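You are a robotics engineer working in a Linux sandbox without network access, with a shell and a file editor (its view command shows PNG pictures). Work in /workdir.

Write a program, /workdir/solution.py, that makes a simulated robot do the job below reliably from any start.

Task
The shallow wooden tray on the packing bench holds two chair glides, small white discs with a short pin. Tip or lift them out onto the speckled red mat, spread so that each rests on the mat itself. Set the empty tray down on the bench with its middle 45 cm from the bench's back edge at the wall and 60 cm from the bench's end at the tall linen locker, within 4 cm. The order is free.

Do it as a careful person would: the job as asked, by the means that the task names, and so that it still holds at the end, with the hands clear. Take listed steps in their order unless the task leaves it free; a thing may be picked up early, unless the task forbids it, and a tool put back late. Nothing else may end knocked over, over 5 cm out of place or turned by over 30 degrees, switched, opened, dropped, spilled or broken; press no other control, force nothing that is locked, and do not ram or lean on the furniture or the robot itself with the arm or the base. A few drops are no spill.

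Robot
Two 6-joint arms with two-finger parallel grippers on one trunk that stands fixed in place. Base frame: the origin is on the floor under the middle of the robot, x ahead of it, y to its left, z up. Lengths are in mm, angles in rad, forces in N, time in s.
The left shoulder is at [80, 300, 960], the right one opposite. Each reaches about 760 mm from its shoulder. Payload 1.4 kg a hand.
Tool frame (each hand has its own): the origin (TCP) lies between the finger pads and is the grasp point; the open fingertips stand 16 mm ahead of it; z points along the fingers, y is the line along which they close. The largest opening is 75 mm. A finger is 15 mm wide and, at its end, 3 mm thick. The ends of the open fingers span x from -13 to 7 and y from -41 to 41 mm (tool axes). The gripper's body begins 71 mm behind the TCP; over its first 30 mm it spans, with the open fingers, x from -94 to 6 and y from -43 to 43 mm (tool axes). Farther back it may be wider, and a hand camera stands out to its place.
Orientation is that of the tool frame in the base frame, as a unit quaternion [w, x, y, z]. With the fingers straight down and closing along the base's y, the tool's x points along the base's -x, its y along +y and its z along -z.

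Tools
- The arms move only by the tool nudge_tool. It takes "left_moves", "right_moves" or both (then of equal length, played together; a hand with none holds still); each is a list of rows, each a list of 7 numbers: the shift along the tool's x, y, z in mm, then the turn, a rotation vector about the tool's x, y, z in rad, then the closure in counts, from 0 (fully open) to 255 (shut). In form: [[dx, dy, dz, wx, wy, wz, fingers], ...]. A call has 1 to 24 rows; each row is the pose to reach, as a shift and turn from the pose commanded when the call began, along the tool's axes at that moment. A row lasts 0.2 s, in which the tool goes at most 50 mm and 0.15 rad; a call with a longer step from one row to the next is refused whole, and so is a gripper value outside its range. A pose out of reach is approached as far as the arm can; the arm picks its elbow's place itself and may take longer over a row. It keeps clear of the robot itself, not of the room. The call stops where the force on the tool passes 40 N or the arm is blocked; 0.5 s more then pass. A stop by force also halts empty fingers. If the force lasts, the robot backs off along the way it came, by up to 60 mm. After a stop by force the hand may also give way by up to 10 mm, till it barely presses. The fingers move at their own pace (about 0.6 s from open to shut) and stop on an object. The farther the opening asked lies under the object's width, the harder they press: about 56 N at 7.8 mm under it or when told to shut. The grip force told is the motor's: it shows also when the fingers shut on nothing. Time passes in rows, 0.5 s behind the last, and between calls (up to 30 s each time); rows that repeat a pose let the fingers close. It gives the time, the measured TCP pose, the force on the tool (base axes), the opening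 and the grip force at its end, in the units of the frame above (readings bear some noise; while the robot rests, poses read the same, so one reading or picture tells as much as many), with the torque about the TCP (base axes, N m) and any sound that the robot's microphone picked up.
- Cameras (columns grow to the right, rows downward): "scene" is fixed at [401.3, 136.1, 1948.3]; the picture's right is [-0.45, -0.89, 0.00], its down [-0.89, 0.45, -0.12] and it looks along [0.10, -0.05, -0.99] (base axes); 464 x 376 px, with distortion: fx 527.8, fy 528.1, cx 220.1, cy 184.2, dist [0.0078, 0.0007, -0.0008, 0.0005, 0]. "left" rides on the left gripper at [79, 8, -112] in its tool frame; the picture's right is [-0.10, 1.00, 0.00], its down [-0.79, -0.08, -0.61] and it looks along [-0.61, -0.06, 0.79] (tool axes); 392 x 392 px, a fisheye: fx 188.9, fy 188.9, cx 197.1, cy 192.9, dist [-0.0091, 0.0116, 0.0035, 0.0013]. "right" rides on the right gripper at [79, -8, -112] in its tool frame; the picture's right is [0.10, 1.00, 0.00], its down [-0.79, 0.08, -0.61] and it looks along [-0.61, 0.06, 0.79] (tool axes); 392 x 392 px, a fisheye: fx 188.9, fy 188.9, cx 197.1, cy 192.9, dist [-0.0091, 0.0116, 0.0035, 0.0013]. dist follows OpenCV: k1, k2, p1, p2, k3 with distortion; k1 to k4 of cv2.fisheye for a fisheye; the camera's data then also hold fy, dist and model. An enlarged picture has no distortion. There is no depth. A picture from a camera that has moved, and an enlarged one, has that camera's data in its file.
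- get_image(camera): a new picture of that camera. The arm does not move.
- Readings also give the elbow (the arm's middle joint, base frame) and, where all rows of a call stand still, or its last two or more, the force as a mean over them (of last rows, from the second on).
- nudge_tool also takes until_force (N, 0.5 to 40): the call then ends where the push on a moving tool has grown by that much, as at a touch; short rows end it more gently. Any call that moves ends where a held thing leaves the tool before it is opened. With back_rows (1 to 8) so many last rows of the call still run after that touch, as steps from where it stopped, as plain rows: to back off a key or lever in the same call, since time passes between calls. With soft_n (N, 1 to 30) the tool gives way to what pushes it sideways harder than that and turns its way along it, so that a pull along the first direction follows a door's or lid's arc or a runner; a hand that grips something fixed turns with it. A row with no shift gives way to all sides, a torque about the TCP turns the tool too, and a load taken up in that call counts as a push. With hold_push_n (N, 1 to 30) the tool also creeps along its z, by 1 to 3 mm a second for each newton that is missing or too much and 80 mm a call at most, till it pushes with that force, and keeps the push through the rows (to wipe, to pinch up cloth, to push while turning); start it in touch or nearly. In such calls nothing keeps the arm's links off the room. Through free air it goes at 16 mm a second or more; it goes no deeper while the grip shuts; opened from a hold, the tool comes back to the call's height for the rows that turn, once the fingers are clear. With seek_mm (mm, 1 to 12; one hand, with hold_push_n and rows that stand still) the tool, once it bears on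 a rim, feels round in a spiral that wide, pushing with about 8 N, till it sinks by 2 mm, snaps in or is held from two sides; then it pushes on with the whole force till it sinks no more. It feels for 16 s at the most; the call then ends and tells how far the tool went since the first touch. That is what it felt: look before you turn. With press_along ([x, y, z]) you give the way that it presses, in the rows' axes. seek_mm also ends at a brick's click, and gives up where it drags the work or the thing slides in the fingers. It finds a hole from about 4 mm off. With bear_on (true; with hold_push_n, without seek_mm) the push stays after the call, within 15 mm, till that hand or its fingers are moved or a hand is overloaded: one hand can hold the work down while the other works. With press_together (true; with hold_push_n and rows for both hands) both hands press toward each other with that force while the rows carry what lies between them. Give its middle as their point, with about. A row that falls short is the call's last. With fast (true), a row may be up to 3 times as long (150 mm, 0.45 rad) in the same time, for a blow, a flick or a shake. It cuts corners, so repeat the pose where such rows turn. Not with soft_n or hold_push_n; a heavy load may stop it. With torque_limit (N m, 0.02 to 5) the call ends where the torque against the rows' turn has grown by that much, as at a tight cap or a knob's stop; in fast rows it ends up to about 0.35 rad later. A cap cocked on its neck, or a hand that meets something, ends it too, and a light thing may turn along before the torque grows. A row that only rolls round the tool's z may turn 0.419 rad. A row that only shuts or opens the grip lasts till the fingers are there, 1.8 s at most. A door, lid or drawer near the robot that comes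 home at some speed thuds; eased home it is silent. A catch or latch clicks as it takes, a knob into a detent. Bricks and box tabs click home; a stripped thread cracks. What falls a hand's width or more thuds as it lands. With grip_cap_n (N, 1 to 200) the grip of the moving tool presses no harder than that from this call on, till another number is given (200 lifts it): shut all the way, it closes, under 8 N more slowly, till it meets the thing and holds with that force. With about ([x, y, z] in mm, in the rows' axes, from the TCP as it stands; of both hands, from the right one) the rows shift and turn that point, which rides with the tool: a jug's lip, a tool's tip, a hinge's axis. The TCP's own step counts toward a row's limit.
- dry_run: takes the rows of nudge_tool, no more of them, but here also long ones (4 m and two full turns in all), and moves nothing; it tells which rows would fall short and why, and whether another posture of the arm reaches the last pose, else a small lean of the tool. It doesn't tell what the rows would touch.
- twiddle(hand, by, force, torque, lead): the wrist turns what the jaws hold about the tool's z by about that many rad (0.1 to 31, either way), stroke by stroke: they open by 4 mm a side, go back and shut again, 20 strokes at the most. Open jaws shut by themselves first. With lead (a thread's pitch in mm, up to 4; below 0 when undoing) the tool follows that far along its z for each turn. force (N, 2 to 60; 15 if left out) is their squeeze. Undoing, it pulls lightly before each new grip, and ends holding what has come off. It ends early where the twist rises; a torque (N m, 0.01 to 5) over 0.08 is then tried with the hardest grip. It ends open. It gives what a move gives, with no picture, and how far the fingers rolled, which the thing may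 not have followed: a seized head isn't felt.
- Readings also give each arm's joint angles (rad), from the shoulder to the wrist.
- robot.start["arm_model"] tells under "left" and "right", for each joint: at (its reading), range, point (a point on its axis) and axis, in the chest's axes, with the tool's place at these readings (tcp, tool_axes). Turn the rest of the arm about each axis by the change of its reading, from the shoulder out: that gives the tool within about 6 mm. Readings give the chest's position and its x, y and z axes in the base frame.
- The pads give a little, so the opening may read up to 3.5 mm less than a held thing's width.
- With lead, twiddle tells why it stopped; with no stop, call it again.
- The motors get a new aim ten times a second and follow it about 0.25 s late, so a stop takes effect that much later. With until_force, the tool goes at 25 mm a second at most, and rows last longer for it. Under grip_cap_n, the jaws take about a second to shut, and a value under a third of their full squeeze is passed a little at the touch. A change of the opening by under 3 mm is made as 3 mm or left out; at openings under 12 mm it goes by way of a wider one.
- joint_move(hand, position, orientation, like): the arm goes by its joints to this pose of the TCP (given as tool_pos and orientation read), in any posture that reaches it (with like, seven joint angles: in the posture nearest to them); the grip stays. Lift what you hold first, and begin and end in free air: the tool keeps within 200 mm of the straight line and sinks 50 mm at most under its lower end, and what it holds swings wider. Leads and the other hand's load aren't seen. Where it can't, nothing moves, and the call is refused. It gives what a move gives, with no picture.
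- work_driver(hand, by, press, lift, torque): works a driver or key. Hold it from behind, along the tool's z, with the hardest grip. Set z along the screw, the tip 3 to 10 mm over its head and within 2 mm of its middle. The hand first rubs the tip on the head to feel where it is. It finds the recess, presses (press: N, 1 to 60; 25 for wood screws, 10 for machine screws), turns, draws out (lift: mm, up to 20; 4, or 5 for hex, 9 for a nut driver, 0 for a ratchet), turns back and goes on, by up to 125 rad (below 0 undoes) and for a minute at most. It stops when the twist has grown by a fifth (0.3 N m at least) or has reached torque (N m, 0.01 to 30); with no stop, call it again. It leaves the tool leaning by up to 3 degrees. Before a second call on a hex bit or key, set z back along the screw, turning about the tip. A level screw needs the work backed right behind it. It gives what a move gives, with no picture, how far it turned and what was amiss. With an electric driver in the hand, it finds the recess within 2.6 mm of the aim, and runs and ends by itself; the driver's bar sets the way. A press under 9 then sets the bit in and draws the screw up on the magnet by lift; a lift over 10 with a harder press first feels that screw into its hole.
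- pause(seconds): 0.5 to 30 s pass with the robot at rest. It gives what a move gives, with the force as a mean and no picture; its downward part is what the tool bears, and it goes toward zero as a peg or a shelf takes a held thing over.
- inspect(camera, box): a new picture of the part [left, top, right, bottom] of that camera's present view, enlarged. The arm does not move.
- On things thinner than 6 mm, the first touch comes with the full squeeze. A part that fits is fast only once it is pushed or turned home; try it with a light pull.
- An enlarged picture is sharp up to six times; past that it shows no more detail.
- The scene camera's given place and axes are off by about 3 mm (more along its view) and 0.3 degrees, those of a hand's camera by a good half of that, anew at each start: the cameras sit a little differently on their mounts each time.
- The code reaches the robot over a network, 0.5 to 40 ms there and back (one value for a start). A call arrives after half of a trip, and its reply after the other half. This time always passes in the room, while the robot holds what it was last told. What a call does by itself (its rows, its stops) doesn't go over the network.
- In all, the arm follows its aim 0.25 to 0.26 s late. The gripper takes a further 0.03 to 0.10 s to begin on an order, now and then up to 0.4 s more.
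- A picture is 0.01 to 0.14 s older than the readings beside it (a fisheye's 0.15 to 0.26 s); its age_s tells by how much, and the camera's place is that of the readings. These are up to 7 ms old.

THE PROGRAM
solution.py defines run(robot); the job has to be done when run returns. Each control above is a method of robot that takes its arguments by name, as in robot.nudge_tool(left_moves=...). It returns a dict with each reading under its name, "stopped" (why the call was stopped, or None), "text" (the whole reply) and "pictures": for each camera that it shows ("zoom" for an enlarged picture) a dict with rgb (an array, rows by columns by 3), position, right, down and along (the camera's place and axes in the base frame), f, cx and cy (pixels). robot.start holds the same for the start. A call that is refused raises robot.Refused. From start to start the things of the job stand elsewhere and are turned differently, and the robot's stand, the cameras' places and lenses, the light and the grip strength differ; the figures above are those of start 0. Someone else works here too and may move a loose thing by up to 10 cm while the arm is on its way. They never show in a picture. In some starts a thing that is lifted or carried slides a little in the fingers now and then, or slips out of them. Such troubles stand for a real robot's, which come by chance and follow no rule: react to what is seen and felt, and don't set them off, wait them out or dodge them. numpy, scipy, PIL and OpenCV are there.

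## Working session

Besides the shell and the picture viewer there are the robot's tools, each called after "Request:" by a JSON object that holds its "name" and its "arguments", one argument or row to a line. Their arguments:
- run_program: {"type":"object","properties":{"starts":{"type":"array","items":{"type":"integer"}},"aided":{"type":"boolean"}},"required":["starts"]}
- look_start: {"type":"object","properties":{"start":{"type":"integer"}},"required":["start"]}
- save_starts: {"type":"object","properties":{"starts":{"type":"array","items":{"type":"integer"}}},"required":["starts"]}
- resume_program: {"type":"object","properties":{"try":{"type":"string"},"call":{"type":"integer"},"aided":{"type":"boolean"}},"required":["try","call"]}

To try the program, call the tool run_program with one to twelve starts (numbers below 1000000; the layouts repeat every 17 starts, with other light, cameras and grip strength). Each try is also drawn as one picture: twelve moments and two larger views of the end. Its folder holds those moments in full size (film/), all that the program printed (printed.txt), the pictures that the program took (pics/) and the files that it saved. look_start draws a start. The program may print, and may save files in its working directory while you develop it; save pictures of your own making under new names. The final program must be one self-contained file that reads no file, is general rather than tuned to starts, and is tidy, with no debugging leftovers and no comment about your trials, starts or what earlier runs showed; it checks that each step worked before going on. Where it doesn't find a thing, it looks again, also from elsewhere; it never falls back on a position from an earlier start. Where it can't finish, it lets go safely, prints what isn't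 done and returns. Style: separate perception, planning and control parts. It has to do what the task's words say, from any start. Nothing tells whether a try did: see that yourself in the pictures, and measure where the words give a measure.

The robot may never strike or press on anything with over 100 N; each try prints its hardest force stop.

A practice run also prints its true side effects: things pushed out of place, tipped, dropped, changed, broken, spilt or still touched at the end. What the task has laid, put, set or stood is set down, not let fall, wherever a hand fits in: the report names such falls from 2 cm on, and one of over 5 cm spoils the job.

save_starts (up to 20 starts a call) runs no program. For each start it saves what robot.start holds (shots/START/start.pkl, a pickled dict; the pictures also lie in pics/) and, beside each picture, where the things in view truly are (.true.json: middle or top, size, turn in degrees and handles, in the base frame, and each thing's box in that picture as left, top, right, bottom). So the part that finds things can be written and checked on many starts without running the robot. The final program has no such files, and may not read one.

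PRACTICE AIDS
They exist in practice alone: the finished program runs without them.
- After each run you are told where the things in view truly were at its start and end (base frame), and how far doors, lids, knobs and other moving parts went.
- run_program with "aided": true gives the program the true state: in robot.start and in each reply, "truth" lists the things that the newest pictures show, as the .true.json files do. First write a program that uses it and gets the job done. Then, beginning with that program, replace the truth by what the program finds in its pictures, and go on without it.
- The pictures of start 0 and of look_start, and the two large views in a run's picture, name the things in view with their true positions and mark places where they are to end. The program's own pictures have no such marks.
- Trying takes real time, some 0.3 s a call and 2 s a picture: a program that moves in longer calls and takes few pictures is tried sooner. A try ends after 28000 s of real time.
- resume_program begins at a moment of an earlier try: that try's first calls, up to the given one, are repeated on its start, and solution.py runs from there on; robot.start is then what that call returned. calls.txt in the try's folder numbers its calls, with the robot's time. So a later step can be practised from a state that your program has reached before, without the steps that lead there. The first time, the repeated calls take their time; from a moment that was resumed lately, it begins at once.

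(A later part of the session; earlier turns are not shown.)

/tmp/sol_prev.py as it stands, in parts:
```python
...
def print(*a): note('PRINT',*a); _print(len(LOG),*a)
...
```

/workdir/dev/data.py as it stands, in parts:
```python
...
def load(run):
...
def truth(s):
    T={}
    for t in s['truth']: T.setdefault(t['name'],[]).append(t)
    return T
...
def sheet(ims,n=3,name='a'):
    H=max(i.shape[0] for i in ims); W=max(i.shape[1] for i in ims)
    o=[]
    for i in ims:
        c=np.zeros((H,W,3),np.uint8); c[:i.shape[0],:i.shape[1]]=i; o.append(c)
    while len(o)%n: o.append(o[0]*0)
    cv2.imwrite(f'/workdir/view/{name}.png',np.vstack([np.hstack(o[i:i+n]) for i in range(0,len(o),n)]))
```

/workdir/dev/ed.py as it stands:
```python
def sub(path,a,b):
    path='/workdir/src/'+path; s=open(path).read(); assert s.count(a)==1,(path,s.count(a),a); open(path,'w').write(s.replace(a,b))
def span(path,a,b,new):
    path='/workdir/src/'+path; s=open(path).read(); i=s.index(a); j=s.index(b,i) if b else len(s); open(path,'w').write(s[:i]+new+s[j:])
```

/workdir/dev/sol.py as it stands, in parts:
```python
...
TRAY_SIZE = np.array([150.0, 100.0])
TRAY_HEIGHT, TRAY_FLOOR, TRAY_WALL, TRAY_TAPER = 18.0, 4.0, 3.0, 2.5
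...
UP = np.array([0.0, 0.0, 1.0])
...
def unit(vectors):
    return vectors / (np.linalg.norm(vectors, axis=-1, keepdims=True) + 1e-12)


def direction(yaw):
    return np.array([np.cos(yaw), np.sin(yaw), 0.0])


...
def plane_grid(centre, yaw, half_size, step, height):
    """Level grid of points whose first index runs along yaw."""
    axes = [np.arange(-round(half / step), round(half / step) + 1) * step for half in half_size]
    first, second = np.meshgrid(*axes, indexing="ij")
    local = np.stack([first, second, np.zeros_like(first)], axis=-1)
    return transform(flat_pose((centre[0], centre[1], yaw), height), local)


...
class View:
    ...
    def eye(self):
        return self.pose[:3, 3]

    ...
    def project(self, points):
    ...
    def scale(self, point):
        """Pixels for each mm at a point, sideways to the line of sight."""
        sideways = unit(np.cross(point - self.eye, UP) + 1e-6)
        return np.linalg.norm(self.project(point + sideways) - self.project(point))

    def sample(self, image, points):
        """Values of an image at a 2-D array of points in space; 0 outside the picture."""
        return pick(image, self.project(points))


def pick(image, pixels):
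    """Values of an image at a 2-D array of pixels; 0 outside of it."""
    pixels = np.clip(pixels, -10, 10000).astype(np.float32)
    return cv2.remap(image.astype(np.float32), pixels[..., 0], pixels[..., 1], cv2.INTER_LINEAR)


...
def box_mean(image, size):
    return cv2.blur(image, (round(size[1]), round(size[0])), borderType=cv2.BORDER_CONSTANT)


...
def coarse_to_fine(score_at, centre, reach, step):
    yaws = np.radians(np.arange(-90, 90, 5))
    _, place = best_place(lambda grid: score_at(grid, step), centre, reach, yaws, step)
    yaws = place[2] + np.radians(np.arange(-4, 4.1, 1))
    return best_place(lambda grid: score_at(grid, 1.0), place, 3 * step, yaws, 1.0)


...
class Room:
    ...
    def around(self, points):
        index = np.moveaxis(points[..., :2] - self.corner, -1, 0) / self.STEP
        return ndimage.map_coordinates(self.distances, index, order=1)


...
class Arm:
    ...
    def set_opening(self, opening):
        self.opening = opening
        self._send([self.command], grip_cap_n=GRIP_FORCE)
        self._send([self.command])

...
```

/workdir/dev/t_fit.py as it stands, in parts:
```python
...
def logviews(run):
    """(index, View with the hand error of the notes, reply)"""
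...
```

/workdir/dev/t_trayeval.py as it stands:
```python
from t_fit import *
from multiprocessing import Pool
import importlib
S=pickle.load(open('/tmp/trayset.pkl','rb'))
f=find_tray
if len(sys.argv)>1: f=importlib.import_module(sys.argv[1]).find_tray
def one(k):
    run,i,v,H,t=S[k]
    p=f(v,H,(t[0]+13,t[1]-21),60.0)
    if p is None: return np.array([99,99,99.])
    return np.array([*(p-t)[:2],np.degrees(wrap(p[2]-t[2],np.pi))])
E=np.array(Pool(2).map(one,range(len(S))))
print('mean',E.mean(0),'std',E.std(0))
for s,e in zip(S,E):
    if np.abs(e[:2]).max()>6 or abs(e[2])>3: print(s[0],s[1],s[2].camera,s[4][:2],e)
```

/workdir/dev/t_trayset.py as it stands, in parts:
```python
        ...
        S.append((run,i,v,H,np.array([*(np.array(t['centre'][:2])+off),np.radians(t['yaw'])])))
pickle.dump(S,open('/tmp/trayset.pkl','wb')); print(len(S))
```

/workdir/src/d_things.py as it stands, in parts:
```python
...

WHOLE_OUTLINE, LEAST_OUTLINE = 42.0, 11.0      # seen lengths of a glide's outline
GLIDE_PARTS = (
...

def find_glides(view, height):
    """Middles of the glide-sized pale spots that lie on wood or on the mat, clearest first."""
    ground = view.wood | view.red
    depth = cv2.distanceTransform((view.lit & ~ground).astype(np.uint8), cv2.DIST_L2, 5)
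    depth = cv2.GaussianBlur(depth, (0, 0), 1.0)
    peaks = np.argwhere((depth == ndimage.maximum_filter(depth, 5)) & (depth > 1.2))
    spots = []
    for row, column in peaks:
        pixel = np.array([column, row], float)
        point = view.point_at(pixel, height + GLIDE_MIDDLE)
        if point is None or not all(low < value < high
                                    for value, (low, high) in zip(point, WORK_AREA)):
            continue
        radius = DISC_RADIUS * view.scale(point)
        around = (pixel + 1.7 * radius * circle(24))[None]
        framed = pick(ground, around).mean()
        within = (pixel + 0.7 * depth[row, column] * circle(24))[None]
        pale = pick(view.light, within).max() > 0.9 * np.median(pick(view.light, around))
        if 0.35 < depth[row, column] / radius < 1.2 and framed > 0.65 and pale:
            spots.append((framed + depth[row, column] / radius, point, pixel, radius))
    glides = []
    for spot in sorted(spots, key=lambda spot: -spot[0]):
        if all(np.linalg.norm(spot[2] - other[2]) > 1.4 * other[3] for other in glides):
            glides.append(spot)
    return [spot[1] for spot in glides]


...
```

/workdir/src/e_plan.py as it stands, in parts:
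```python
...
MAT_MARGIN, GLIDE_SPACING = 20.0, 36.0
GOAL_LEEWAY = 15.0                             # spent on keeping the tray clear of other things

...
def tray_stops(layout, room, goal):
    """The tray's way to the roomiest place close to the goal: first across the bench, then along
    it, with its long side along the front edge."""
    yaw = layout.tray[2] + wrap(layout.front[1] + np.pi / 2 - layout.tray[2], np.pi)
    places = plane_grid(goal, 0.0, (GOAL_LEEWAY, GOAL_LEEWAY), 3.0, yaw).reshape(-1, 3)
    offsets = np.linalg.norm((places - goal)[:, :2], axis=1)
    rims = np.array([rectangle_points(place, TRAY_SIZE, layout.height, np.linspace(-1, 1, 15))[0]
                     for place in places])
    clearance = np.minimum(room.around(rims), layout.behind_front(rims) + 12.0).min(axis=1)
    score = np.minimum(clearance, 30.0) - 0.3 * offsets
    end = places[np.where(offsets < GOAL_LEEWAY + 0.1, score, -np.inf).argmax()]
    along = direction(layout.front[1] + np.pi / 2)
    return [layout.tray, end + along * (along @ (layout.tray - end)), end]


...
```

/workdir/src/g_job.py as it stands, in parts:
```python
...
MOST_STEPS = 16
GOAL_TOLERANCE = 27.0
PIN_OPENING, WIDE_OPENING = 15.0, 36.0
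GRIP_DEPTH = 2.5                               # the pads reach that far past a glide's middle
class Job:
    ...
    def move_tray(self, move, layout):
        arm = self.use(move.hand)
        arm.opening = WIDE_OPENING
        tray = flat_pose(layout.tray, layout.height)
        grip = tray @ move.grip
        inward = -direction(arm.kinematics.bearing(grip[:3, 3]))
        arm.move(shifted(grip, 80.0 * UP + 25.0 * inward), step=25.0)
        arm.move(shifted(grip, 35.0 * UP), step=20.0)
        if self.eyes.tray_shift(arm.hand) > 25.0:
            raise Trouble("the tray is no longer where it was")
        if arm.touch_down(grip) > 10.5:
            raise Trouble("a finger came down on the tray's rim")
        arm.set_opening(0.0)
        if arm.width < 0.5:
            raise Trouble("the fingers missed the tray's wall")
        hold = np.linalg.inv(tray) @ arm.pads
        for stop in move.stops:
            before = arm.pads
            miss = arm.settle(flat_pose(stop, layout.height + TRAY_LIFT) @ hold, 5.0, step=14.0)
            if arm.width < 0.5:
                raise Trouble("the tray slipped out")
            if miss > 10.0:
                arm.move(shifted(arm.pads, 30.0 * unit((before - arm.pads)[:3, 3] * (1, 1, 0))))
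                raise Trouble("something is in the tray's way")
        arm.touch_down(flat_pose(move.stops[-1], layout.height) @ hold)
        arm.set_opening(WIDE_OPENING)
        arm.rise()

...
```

```bash
cd /workdir/dev && cat > tr1.py <<'EOF'
from sol import *
import os
K=float(os.environ.get('K',1)); W=float(os.environ.get('W',3.5)); EK=float(os.environ.get('EK',1)); B=float(os.environ.get('B',0.4))
def find_tray(view, height, around, reach):
    centre = np.array([around[0], around[1], height])
    wood = ndimage.binary_erosion(view.wood)
    edges = ((TRAY_HEIGHT, 0.0, 0), (TRAY_HEIGHT, TRAY_WALL, 0), (0.0, TRAY_TAPER, 1),
             (TRAY_FLOOR, TRAY_WALL + TRAY_TAPER, -1))

    def score_at(grid, step):
        shade = cv2.GaussianBlur(np.log(view.light + 10), (0, 0), B * step * view.scale(centre))
        axes = unit(np.array([grid[1, 0] - grid[0, 0], grid[0, 1] - grid[0, 0]]))
        sides = np.zeros((2, 2) + grid.shape[:2])
        for level, margin, facing in edges:
            pixels = view.project(grid + (height + level) * UP)
            values, usable = pick(shade, pixels), pick(wood, pixels) > 0.9
            for axis in (0, 1):
                window = np.ones(2)
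                window[1 - axis] = 0.8 * TRAY_SIZE[1 - axis] / step
                slope = np.gradient(values, step, axis=axis) * usable
                strength = EK*np.minimum(np.abs(box_mean(slope, window)), 0.06)
                if level==TRAY_HEIGHT and margin==0:
                    n=max(1,round(W/step))
                    ok=usable&np.roll(usable,n,axis)&np.roll(usable,-n,axis)
                    ridge=(values-(np.roll(values,n,axis)+np.roll(values,-n,axis))/2)*ok
                    ridge=K*np.clip(box_mean(ridge,window),0,0.15)
                for side, sign in enumerate((-1, 1)):
                    distance = TRAY_SIZE[axis] / 2 - margin
                    toward_eye = sign * (view.eye - grid) @ axes[axis] > distance
                    shown = 1 if facing == 0 else toward_eye == (facing > 0)
                    sides[axis, side] += shown * np.roll(
                        strength, -sign * round(distance / step), axis)
                    if level==TRAY_HEIGHT and margin==0:
                        sides[axis, side] += np.roll(ridge,-sign*round((distance-1.5)/step),axis)
        return np.sqrt(np.sqrt(sides.prod(axis=(0, 1))))

    score, place = coarse_to_fine(score_at, centre, reach, 2.5)
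    return place if score > 0.0 else None
EOF
for cfg in "1 3.5 1" "2 3.5 1" "1 3.5 0.001" "2 3 0.3"; do set -- $cfg; echo $cfg; K=$1 W=$2 EK=$3 python t_trayeval.py tr1; done
```

```text
1 3.5 1
mean [-1.6  1.4 -0.2] std [1.2 3.1 0.6]
010_start10 109 left [586.3 269.7] [-1.   6.5  1. ]
011_start1 39 left [566.8 121.4] [-1.  11.5  0. ]
011_start1 58 left [566.6 118.8] [-3.  12.5  0. ]
011_start1 79 left [566.3 118.5] [-2.  12.5  0. ]
012_start18 21 left [576.5 123. ] [-1.5 12.5  0. ]
012_start37 121 left [540.9 117.3] [-1.  12.5  0. ]
022_start49 117 left [551.3 327.7] [ -2.5 -14.5   1. ]
2 3.5 1
mean [-1.   1.4 -0.1] std [1.1 2.8 0.5]
010_start10 109 left [586.3 269.7] [-1.  6.  1.]
011_start1 39 left [566.8 121.4] [-1.  12.5  0. ]
011_start1 58 left [566.6 118.8] [-1.  12.5  0. ]
011_start1 79 left [566.3 118.5] [ 0.  13.5  0. ]
012_start18 21 left [576.5 123. ] [-1.  12.5  0. ]
012_start37 121 left [540.9 117.3] [-1.  12.5  0. ]
1 3.5 0.001
mean [ -0.4  -0.9 -10.4] std [11.6 12.3 34.8]
010_start10 109 left [586.3 269.7] [-0.4  6.5  1. ]
010_start16 95 left [594.3  40.8] [ 1.5 14.   0. ]
010_start16 191 left [594.3  39.9] [ 0.5 14.   0. ]
010_start4 27 left [644.1  24.3] [ 0.5 15.5 -1. ]
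010_start4 123 left [643.9  24.4] [ 0.5 16.5 -1. ]
010_start4 135 left [644.   24.8] [ 1.5 15.5 -1. ]
010_start4 159 left [643.8  24.1] [ 1.5 16.5 -1. ]
010_start4 183 left [644.1  24.4] [ 0.5 15.5 -1. ]
010_start5 21 left [603.6  40.9] [-37.    2.5  -2. ]
010_start5 76 left [603.3  41.2] [-37.    1.5  -1. ]
010_start5 96 left [550.5 228.3] [0.6 6.2 1. ]
011_start1 19 left [566.7 120.3] [ 0.5 14.5  0. ]
011_start1 58 left [566.6 118.8] [-13.5   0.5   0. ]
011_start1 101 left [542.3 254.2] [-12.5   6.9  -1. ]
011_start16 68 left [594.1  40.4] [ 1.5 14.  -1. ]
011_start16 89 left [540.9 231.4] [  0.5 -18.5   1. ]
011_start4 129 left [582.2 214.9] [23. 29. 88.]
012_start18 21 left [576.5 123. ] [-14.5  15.5   0. ]
012_start18 43 left [576.5 123. ] [-15.5  12.5   1. ]
012_start18 65 left [576.8 123.3] [-14.5  15.5   0. ]
012_start37 19 left [566.9  74.6] [-15.5  13.   -1. ]
012_start37 35 left [566.9  74.4] [-14.5  14.    0. ]
012_start37 52 left [568.4  74.7] [ 0.5 14.   0. ]
012_start37 73 left [568.1  74.6] [ 0.5 14.   0. ]
012_start37 103 left [568.8  74.9] [ 0.5 14.   0. ]
012_start37 121 left [540.9 117.3] [-27.   12.5   0. ]
012_start37 141 left [545.5 226.6] [ -9.8 -11.4  83. ]
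012_start40 21 left [654.3 168.6] [ 23.  -27.5 -89. ]
012_start40 42 left [654.2 169.7] [ 22.9 -26.5 -88. ]
012_start40 64 left [654.4 168.8] [ 23. -26. -89.]
012_start41 21 left [615.4 171.3] [-21. -27. -90.]
012_start41 41 left [615.5 171.3] [-22.  -27.5  89. ]
012_start41 62 left [615.5 171.7] [-21.  -28.5 -90. ]
012_start41 79 left [615.6 171.4] [-22. -27. -90.]
012_start41 100 left [615.7 171.5] [-21. -27. -90.]
012_start41 120 left [536.4 326.9] [ -2.2 -14.    2. ]
022_start45 19 left [597.4 124. ] [ 24. -26. -89.]
022_start45 61 left [597.3 122.8] [ 24. -25. -88.]
022_start46 19 left [646.7 168.9] [-17.   0.   0.]
022_start46 41 left [646.9 169.3] [ 24. -27. -89.]
022_start46 62 left [646.8 168.4] [ 24. -27. -90.]
022_start47 19 left [598.8 161.5] [ 22.9 -25.5 -88. ]
022_start47 40 left [598.9 162.5] [ 23. -26. -88.]
022_start47 61 left [598.9 162.1] [ 23. -26. -88.]
022_start48 40 left [603.7 221.2] [ 24.   25.5 -90. ]
022_start48 61 left [604.2 221.2] [ 24. -16. -88.]
022_start49 78 left [585.5 217.7] [-19.8  -1.3   2. ]
2 3 0.3
mean [-0.8  1.6 -0.1] std [2.1 3.3 0.5]
010_start16 191 left [594.3  39.9] [ 0.5 14.   0. ]
011_start1 39 left [566.8 121.4] [ 0.  12.5  0. ]
011_start1 58 left [566.6 118.8] [-1.  12.5  0. ]
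011_start1 79 left [566.3 118.5] [ 0.  12.5  0. ]
012_start18 21 left [576.5 123. ] [-1.  12.5  0. ]
012_start18 43 left [576.5 123. ] [-14.5  12.5   0. ]
012_start18 65 left [576.8 123.3] [-14.5   3.    0. ]
012_start37 52 left [568.4  74.7] [ 0. 13.  0.]
012_start37 121 left [540.9 117.3] [-1.  11.5  0. ]
```

```bash
cd /workdir/dev && cat > t_trayshow.py <<'EOF'
from t_fit import *
S=pickle.load(open('/tmp/trayset.pkl','rb'))
want=[a.split(':') for a in sys.argv[1:]]
ims=[]
for run,i,v,H,t in S:
    if [run,str(i)] in want:
        g=plane_grid(t,np.pi,(75,100),0.4,H+TRAY_HEIGHT)
        im=np.stack([v.sample(v.rgb[...,c],g) for c in (2,1,0)],-1)
        im=np.clip((im/np.median(im,axis=(0,1))-0.4)*200,0,255).astype(np.uint8).copy()
        for sx in(-1,1):
            for sy in(-1,1): cv2.drawMarker(im,(int(250+sy*187),int(188+sx*125)),(0,0,255),0,10,1)
        cv2.putText(im,f'{run} {i}',(5,15),0,0.5,(0,255,0),1); ims.append(im)
sheet(ims,3)
EOF
python t_trayshow.py 011_start1:58 012_start18:21 022_start45:61 010_start16:95 012_start37:121 022_start49:117 012_start41:120 012_start40:21 022_start48:80
```

```text
(no output)
```

View /workdir/view/a.png

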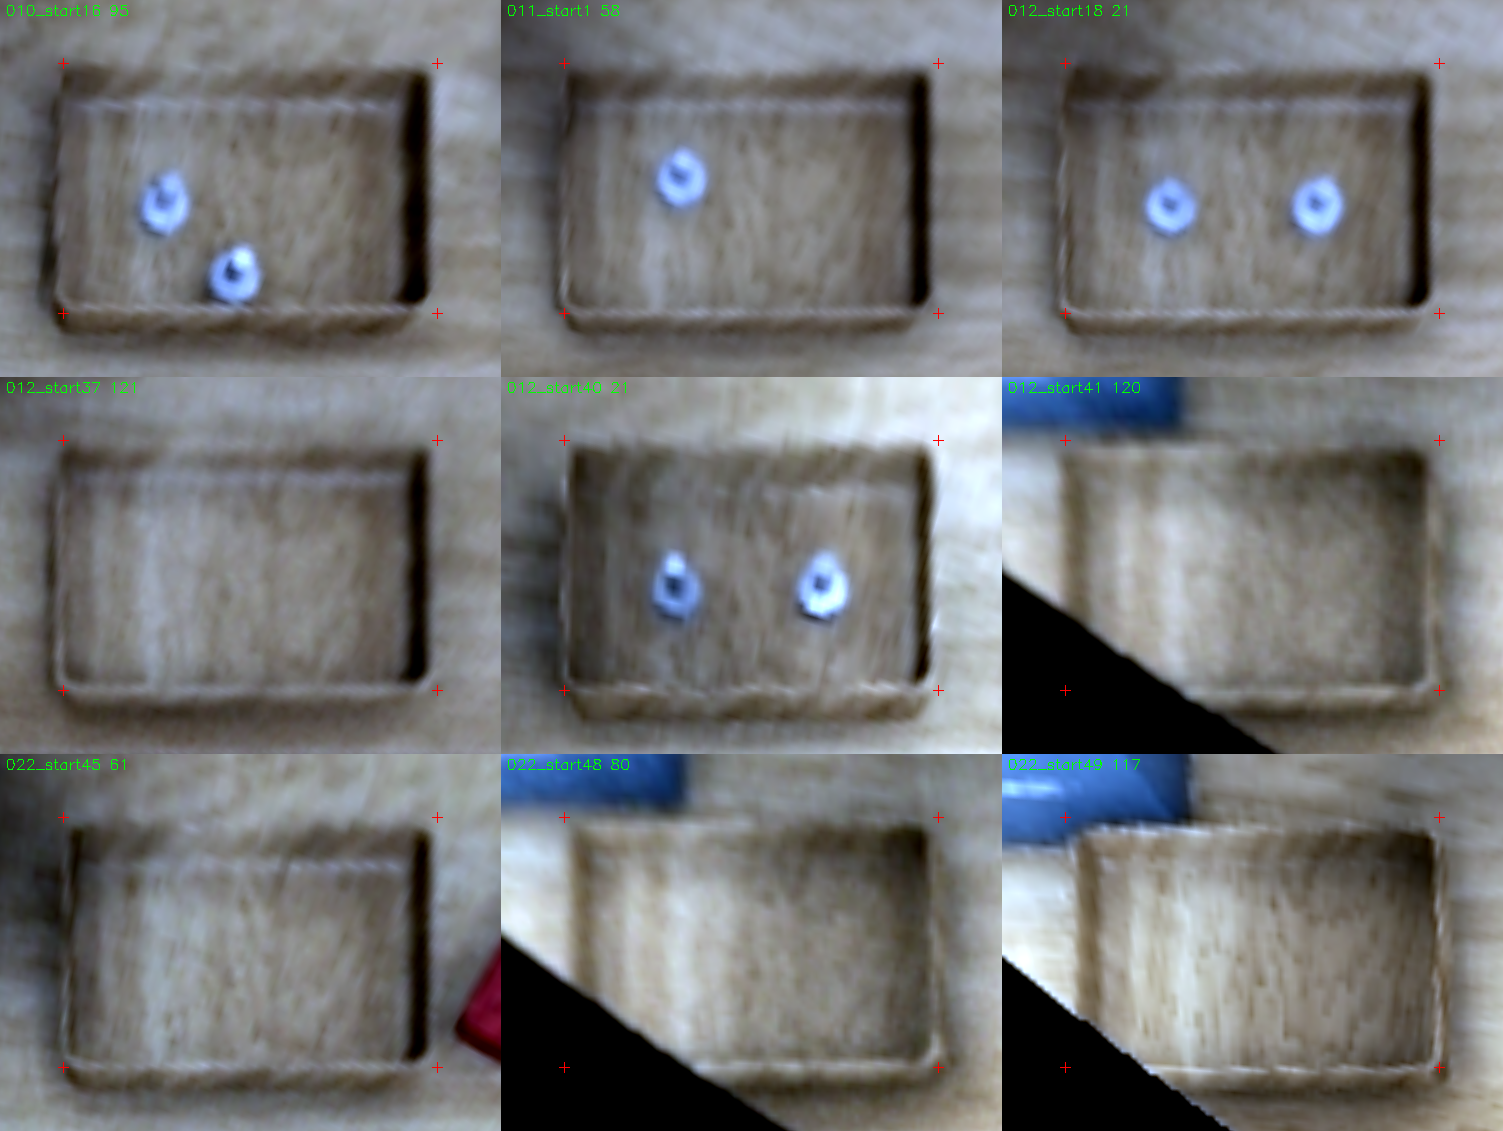

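```bash
cd /workdir/dev && cat > tr2.py <<'EOF'
from sol import *
import os
WT=[float(x) for x in os.environ.get('WT','1,1,1,1').split(',')]; LO=float(os.environ.get('LO',0)); B=float(os.environ.get('B',0.4)); HI=float(os.environ.get('HI',0.06))
SC=[]
def find_tray(view, height, around, reach):
    centre = np.array([around[0], around[1], height])
    wood = ndimage.binary_erosion(view.wood)
    edges = ((TRAY_HEIGHT, 0.0, 1, -WT[0]), (TRAY_HEIGHT, TRAY_WALL, 0, WT[1]), (0.0, TRAY_TAPER, 1, WT[2]),
             (TRAY_FLOOR, TRAY_WALL + TRAY_TAPER, -1, -WT[3]))

    def score_at(grid, step):
        shade = cv2.GaussianBlur(np.log(view.light + 10), (0, 0), B * step * view.scale(centre))
        axes = unit(np.array([grid[1, 0] - grid[0, 0], grid[0, 1] - grid[0, 0]]))
        sides = np.zeros((2, 2) + grid.shape[:2])
        for level, margin, facing, outward in edges:
            pixels = view.project(grid + (height + level) * UP)
            values, usable = pick(shade, pixels), pick(wood, pixels) > 0.9
            for axis in (0, 1):
                window = np.ones(2)
                window[1 - axis] = 0.8 * TRAY_SIZE[1 - axis] / step
                slope = box_mean(np.gradient(values, step, axis=axis) * usable, window)
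                for side, sign in enumerate((-1, 1)):
                    strength = np.clip(sign*np.sign(outward)*slope, -LO, HI)*abs(outward)
                    distance = TRAY_SIZE[axis] / 2 - margin
                    toward_eye = sign * (view.eye - grid) @ axes[axis] > distance
                    shown = 1 if facing == 0 else toward_eye == (facing > 0)
                    sides[axis, side] += shown * np.roll(
                        strength, -sign * round(distance / step), axis)
        return np.sqrt(np.sqrt(np.maximum(sides,0.002).prod(axis=(0, 1))))

    score, place = coarse_to_fine(score_at, centre, reach, 2.5)
    SC.append(score)
    return place if score > 0.0 else None
EOF
for cfg in "1,1,1,1 0" "1,1,0,1 0" "1,1,0.5,0.5 0.06" "1,1,0,0 0"; do set -- $cfg; echo $cfg; WT=$1 LO=$2 python t_trayeval.py tr2 | head -12; done
```

```text
1,1,1,1 0
mean [-1.6  1.6 -0.1] std [1.3 1.5 0.7]
010_start10 109 left [586.3 269.7] [-1.5  6.6  1. ]
010_start5 96 left [550.5 228.3] [1.  6.6 1. ]
1,1,0,1 0
mean [-1.6  1.6 -0.2] std [1.1 1.5 0.7]
010_start5 96 left [550.5 228.3] [1.  6.6 1. ]
1,1,0.5,0.5 0.06
mean [-1.1  1.  -0.2] std [1.  1.4 0.9]
010_start5 96 left [550.5 228.3] [0.5 6.5 1. ]
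1,1,0,0 0
mean [-1.8  1.5 -0.2] std [1.3 1.6 0.7]
010_start5 96 left [550.5 228.3] [1.  6.5 0. ]
```

```bash
cd /workdir/dev && cat > t_trayglob.py <<'EOF'
from t_fit import *
from multiprocessing import Pool
import tr2, sol
S=pickle.load(open('/tmp/trayset.pkl','rb'))[::2]
def one(k):
    run,i,v,H,t=S[k]
    p=tr2.find_tray(v,H,(590,150),260.0); s1=tr2.SC[-1]
    old=sol.best_place
    def masked(score_at,centre,reach,yaws,step):
        return old(lambda g:np.where(np.linalg.norm(g[...,:2]-t[:2],axis=-1)<130,0,score_at(g)),centre,reach,yaws,step)
    sol.best_place=masked; tr2.find_tray(v,H,(590,150),260.0); s2=tr2.SC[-1]; sol.best_place=old
    return np.linalg.norm((p-t)[:2]),s1*1000,s2*1000
E=np.array(Pool(2).map(one,range(len(S))))
print('max err',E[:,0].max(),'true min',np.sort(E[:,1])[:5],'false max',np.sort(E[:,2])[-5:],'min ratio',(E[:,1]/E[:,2]).min())
EOF
for cfg in "1,1,0,1 0" "1,1,0.5,0.5 0.06" "1,1,1,1 0.06"; do set -- $cfg; echo $cfg; WT=$1 LO=$2 python t_trayglob.py; done; cat t_hover.py
```

```text
1,1,0,1 0
max err 6.73602364537886 true min [33.9 38.5 39.7 40.8 41. ] false max [16.7 17.8 17.8 18.  19.5] min ratio 2.564002483910819
1,1,0.5,0.5 0.06
max err 6.73602364537886 true min [21.5 23.3 24.1 24.2 24.5] false max [13.2 13.6 13.7 13.8 13.8] min ratio 2.3567623678163128
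1,1,1,1 0.06
max err 6.73602364537886 true min [20.  20.2 20.2 20.3 20.4] false max [17.5 17.5 18.3 19.2 19.4] min ratio 1.1871378047090484
from t_fit import *
for run in sys.argv[1:]:
    txt=open(f'/workdir/runs/{run}/notes.txt').read()
    m=re.search(r'(\d+): PLAN tray',txt)
    if not m: continue
    idx=int(m.group(1)); E0=None; out=[]
    for i,v,r,N in logviews(run):
        if v.zoom or i<idx-2 or i>idx+5 or v.camera=='scene': continue
        T=truth(r); tt=np.array(T['capsule dish'][0]['centre'][:2]); 
        l=[x for x in N if ' look ' in x][0]
        E=np.array(l.split('E [')[1].strip(' ]\n').split(),float)/([57.3]*3+[1]*3)
        mat=np.array(l.split('mat [')[1].split(']')[0].split(),float)
        if E0 is None: E0=E; off=mat[:2]-T['scouring pad'][0]['centre'][:2]; out.append('off %s'%off)
        res=[]
        for e in (E,E0):
            v.correct({v.camera:e}); p=find_tray(v,860,tt,60); res.append(None if p is None else (p[:2]-tt-off).round(1))
        out.append('%d %s adj %s fix %s'%(i,v.camera[0],*res))
    print(run,' | '.join(out))
```

```bash
cd /workdir/dev && cat > t_hover2.py <<'EOF'
from t_fit import *
import tr2
for d in sorted(glob.glob('/workdir/runs/0*')):
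    run=d.split('/')[-1]
    if int(run[:3])<12 or 13<=int(run[:3])<=21: continue
    txt=open(d+'/notes.txt').read()
    H=float([l for l in txt.split('\n') if 'survey' in l][0].split('[')[1].split(']')[0].split()[2])
    idx=[int(x) for x in re.findall(r'(\d+): PLAN tray',txt)]
    out=[]
    for i,v,r,N in logviews(run):
        if v.zoom or v.camera=='scene': continue
        T=truth(r); l=[x for x in N if ' look ' in x]
        if l and v.eye[2]>1050: off=np.array(l[0].split('mat [')[1].split(']')[0].split(),float)[:2]-T['scouring pad'][0]['centre'][:2]
        if any(j<i<=j+4 for j in idx) and v.eye[2]<1000 and 'capsule dish' in T:
            tt=np.array(T['capsule dish'][0]['centre'][:2])+off
            p=tr2.find_tray(v,H,tt,120); q=find_tray(v,H,tt,120)
            out.append('%d z%.0f new %s %.0f old %s'%(i,v.eye[2]-H,p[:2]-tt,tr2.SC[-1]*1000,None if q is None else q[:2]-tt))
    print(run,' | '.join(out))
EOF
WT=1,1,0,1 LO=0 python t_hover2.py
```

```text
012_start18 69 z102 new [-4.  5.] 80 old [-4.  5.]
012_start36 68 z101 new [2.  1.5] 74 old [-0.5  6. ]
012_start37 107 z101 new [-1.5  2.5] 60 old [-1.6  2. ] | 125 z103 new [-3.   3.4] 47 old [-1.5  3. ]
012_start40 68 z103 new [-2.5  3.5] 71 old [-2.   3.9]
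012_start41 104 z103 new [ 1.  -0.3] 46 old [-17.5   0. ]
012_start42 97 z101 new [  2. -11.] 46 old [  7.5 -11. ] | 112 z100 new [  8.  -11.8] 46 old [ 8.5 -9. ]
022_start43 68 z103 new [-4. 10.] 79 old [-4.4  7.9]
022_start45 65 z102 new [-2.5  2.5] 83 old [-3.  3.]
022_start46 66 z102 new [1.5 5. ] 79 old [2.  7.5]
022_start47 65 z101 new [ 2.5 -2.5] 61 old [ 2. -2.]
022_start48 65 z101 new [-3.  -1.6] 75 old [-3.5  1.9]
022_start49 66 z103 new [-4.5  2.6] 78 old [-6.5  6. ] | 82 z101 new [-3.3  2.6] 82 old [-3.5  5.1] | 101 z100 new [-11.8   9. ] 60 old [-10.2   6. ]
```

```bash
cd /workdir/dev && cat > /tmp/x.py <<'EOF'
from ed import *
span('d_things.py','def find_tray(','def find_glides(','''def find_tray(view, height, around, reach):
    """The tray's place, or None. It is wood on wood, so only its shading shows: its walls are
    darker than its rim and its floor."""
    centre = np.array([around[0], around[1], height])
    wood = ndimage.binary_erosion(view.wood)

    def score_at(grid, step):
        shade = cv2.GaussianBlur(np.log(view.light + 10), (0, 0), 0.4 * step * view.scale(centre))
        axes = unit(np.array([grid[1, 0] - grid[0, 0], grid[0, 1] - grid[0, 0]]))
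        sides = np.zeros((2, 2) + grid.shape[:2])
        for level, margin, lighter, seen_on in TRAY_EDGES:
            pixels = view.project(grid + (height + level) * UP)
            values, usable = pick(shade, pixels), pick(wood, pixels) > 0.9
            for axis in (0, 1):
                window = np.ones(2)
                window[1 - axis] = 0.8 * TRAY_SIZE[1 - axis] / step
                slope = box_mean(np.gradient(values, step, axis=axis) * usable, window)
                distance = TRAY_SIZE[axis] / 2 - margin
                for side, sign in enumerate((-1, 1)):
                    near = sign * (view.eye - grid) @ axes[axis] > distance
                    shown = {"near": near, "far": ~near, "all": True}[seen_on]
                    strength = np.clip(sign * lighter * slope, 0.0, 0.06)
                    sides[axis, side] += shown * np.roll(
                        strength, -sign * round(distance / step), axis)
        return (sides + 0.001).prod(axis=(0, 1)) ** 0.25

    score, place = coarse_to_fine(score_at, centre, reach, 2.5)
    return place if score > 0.026 else None


''')
sub('d_things.py','''WHOLE_OUTLINE, LEAST_OUTLINE =''','''# Edges of the tray: height, distance from its outline, whether the outer (1) or the inner (-1)
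# side is the lighter one, and on which walls a camera sees them.
TRAY_EDGES = ((TRAY_HEIGHT, 0.0, -1, "near"), (TRAY_HEIGHT, TRAY_WALL, 1, "all"),
              (TRAY_FLOOR, TRAY_WALL + TRAY_TAPER, -1, "far"))
WHOLE_OUTLINE, LEAST_OUTLINE =''')
sub('e_plan.py','''    places = plane_grid(goal, 0.0, (GOAL_LEEWAY, GOAL_LEEWAY), 3.0, yaw).reshape(-1, 3)
    offsets = np.linalg.norm((places - goal)[:, :2], axis=1)
''','''    offsets = np.arange(-GOAL_LEEWAY, GOAL_LEEWAY + 1, 3.0)
    places = (goal[0], goal[1], yaw) + np.outer(offsets, direction(layout.front[1]))
''')
sub('e_plan.py','''    score = np.minimum(clearance, 30.0) - 0.3 * offsets
    end = places[np.where(offsets < GOAL_LEEWAY + 0.1, score, -np.inf).argmax()]
''','''    end = places[(np.minimum(clearance, 30.0) - 0.3 * np.abs(offsets)).argmax()]
''')
sub('e_plan.py','GOAL_LEEWAY = 15.0  ','GOAL_LEEWAY = 12.0  ')
s=open('/workdir/src/g_job.py').read().replace('PIN_OPENING','NARROW_OPENING'); open('/workdir/src/g_job.py','w').write(s)
sub('g_job.py','''layout.height) @ hold)
        arm.set_opening(WIDE_OPENING)''','''layout.height) @ hold)
        arm.set_opening(NARROW_OPENING)''')
sub('g_job.py','GOAL_TOLERANCE = 27.0','GOAL_TOLERANCE = 25.0')
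EOF
PYTHONPATH=$PYTHONPATH:. python /tmp/x.py && ./build.sh debug && python t_trayeval.py && python - <<'EOF'
import sys; sys.path.insert(0,'/workdir/dev')
from t_fit import *
S=pickle.load(open('/tmp/trayset.pkl','rb'))
from multiprocessing import Pool
def one(k):
    run,i,v,H,t=S[k]; p=find_tray(v,H,(590,150),260.0)
    return 99 if p is None else np.linalg.norm((p-t)[:2])
print(np.sort([one(k) for k in range(1,len(S),3)])[-5:])
EOF
```

```text
mean [-1.6  1.6 -0.2] std [1.1 1.5 0.7]
010_start5 96 left [550.5 228.3] [1.  6.6 1. ]
[3.8 4.3 4.5 5.4 6.7]
```

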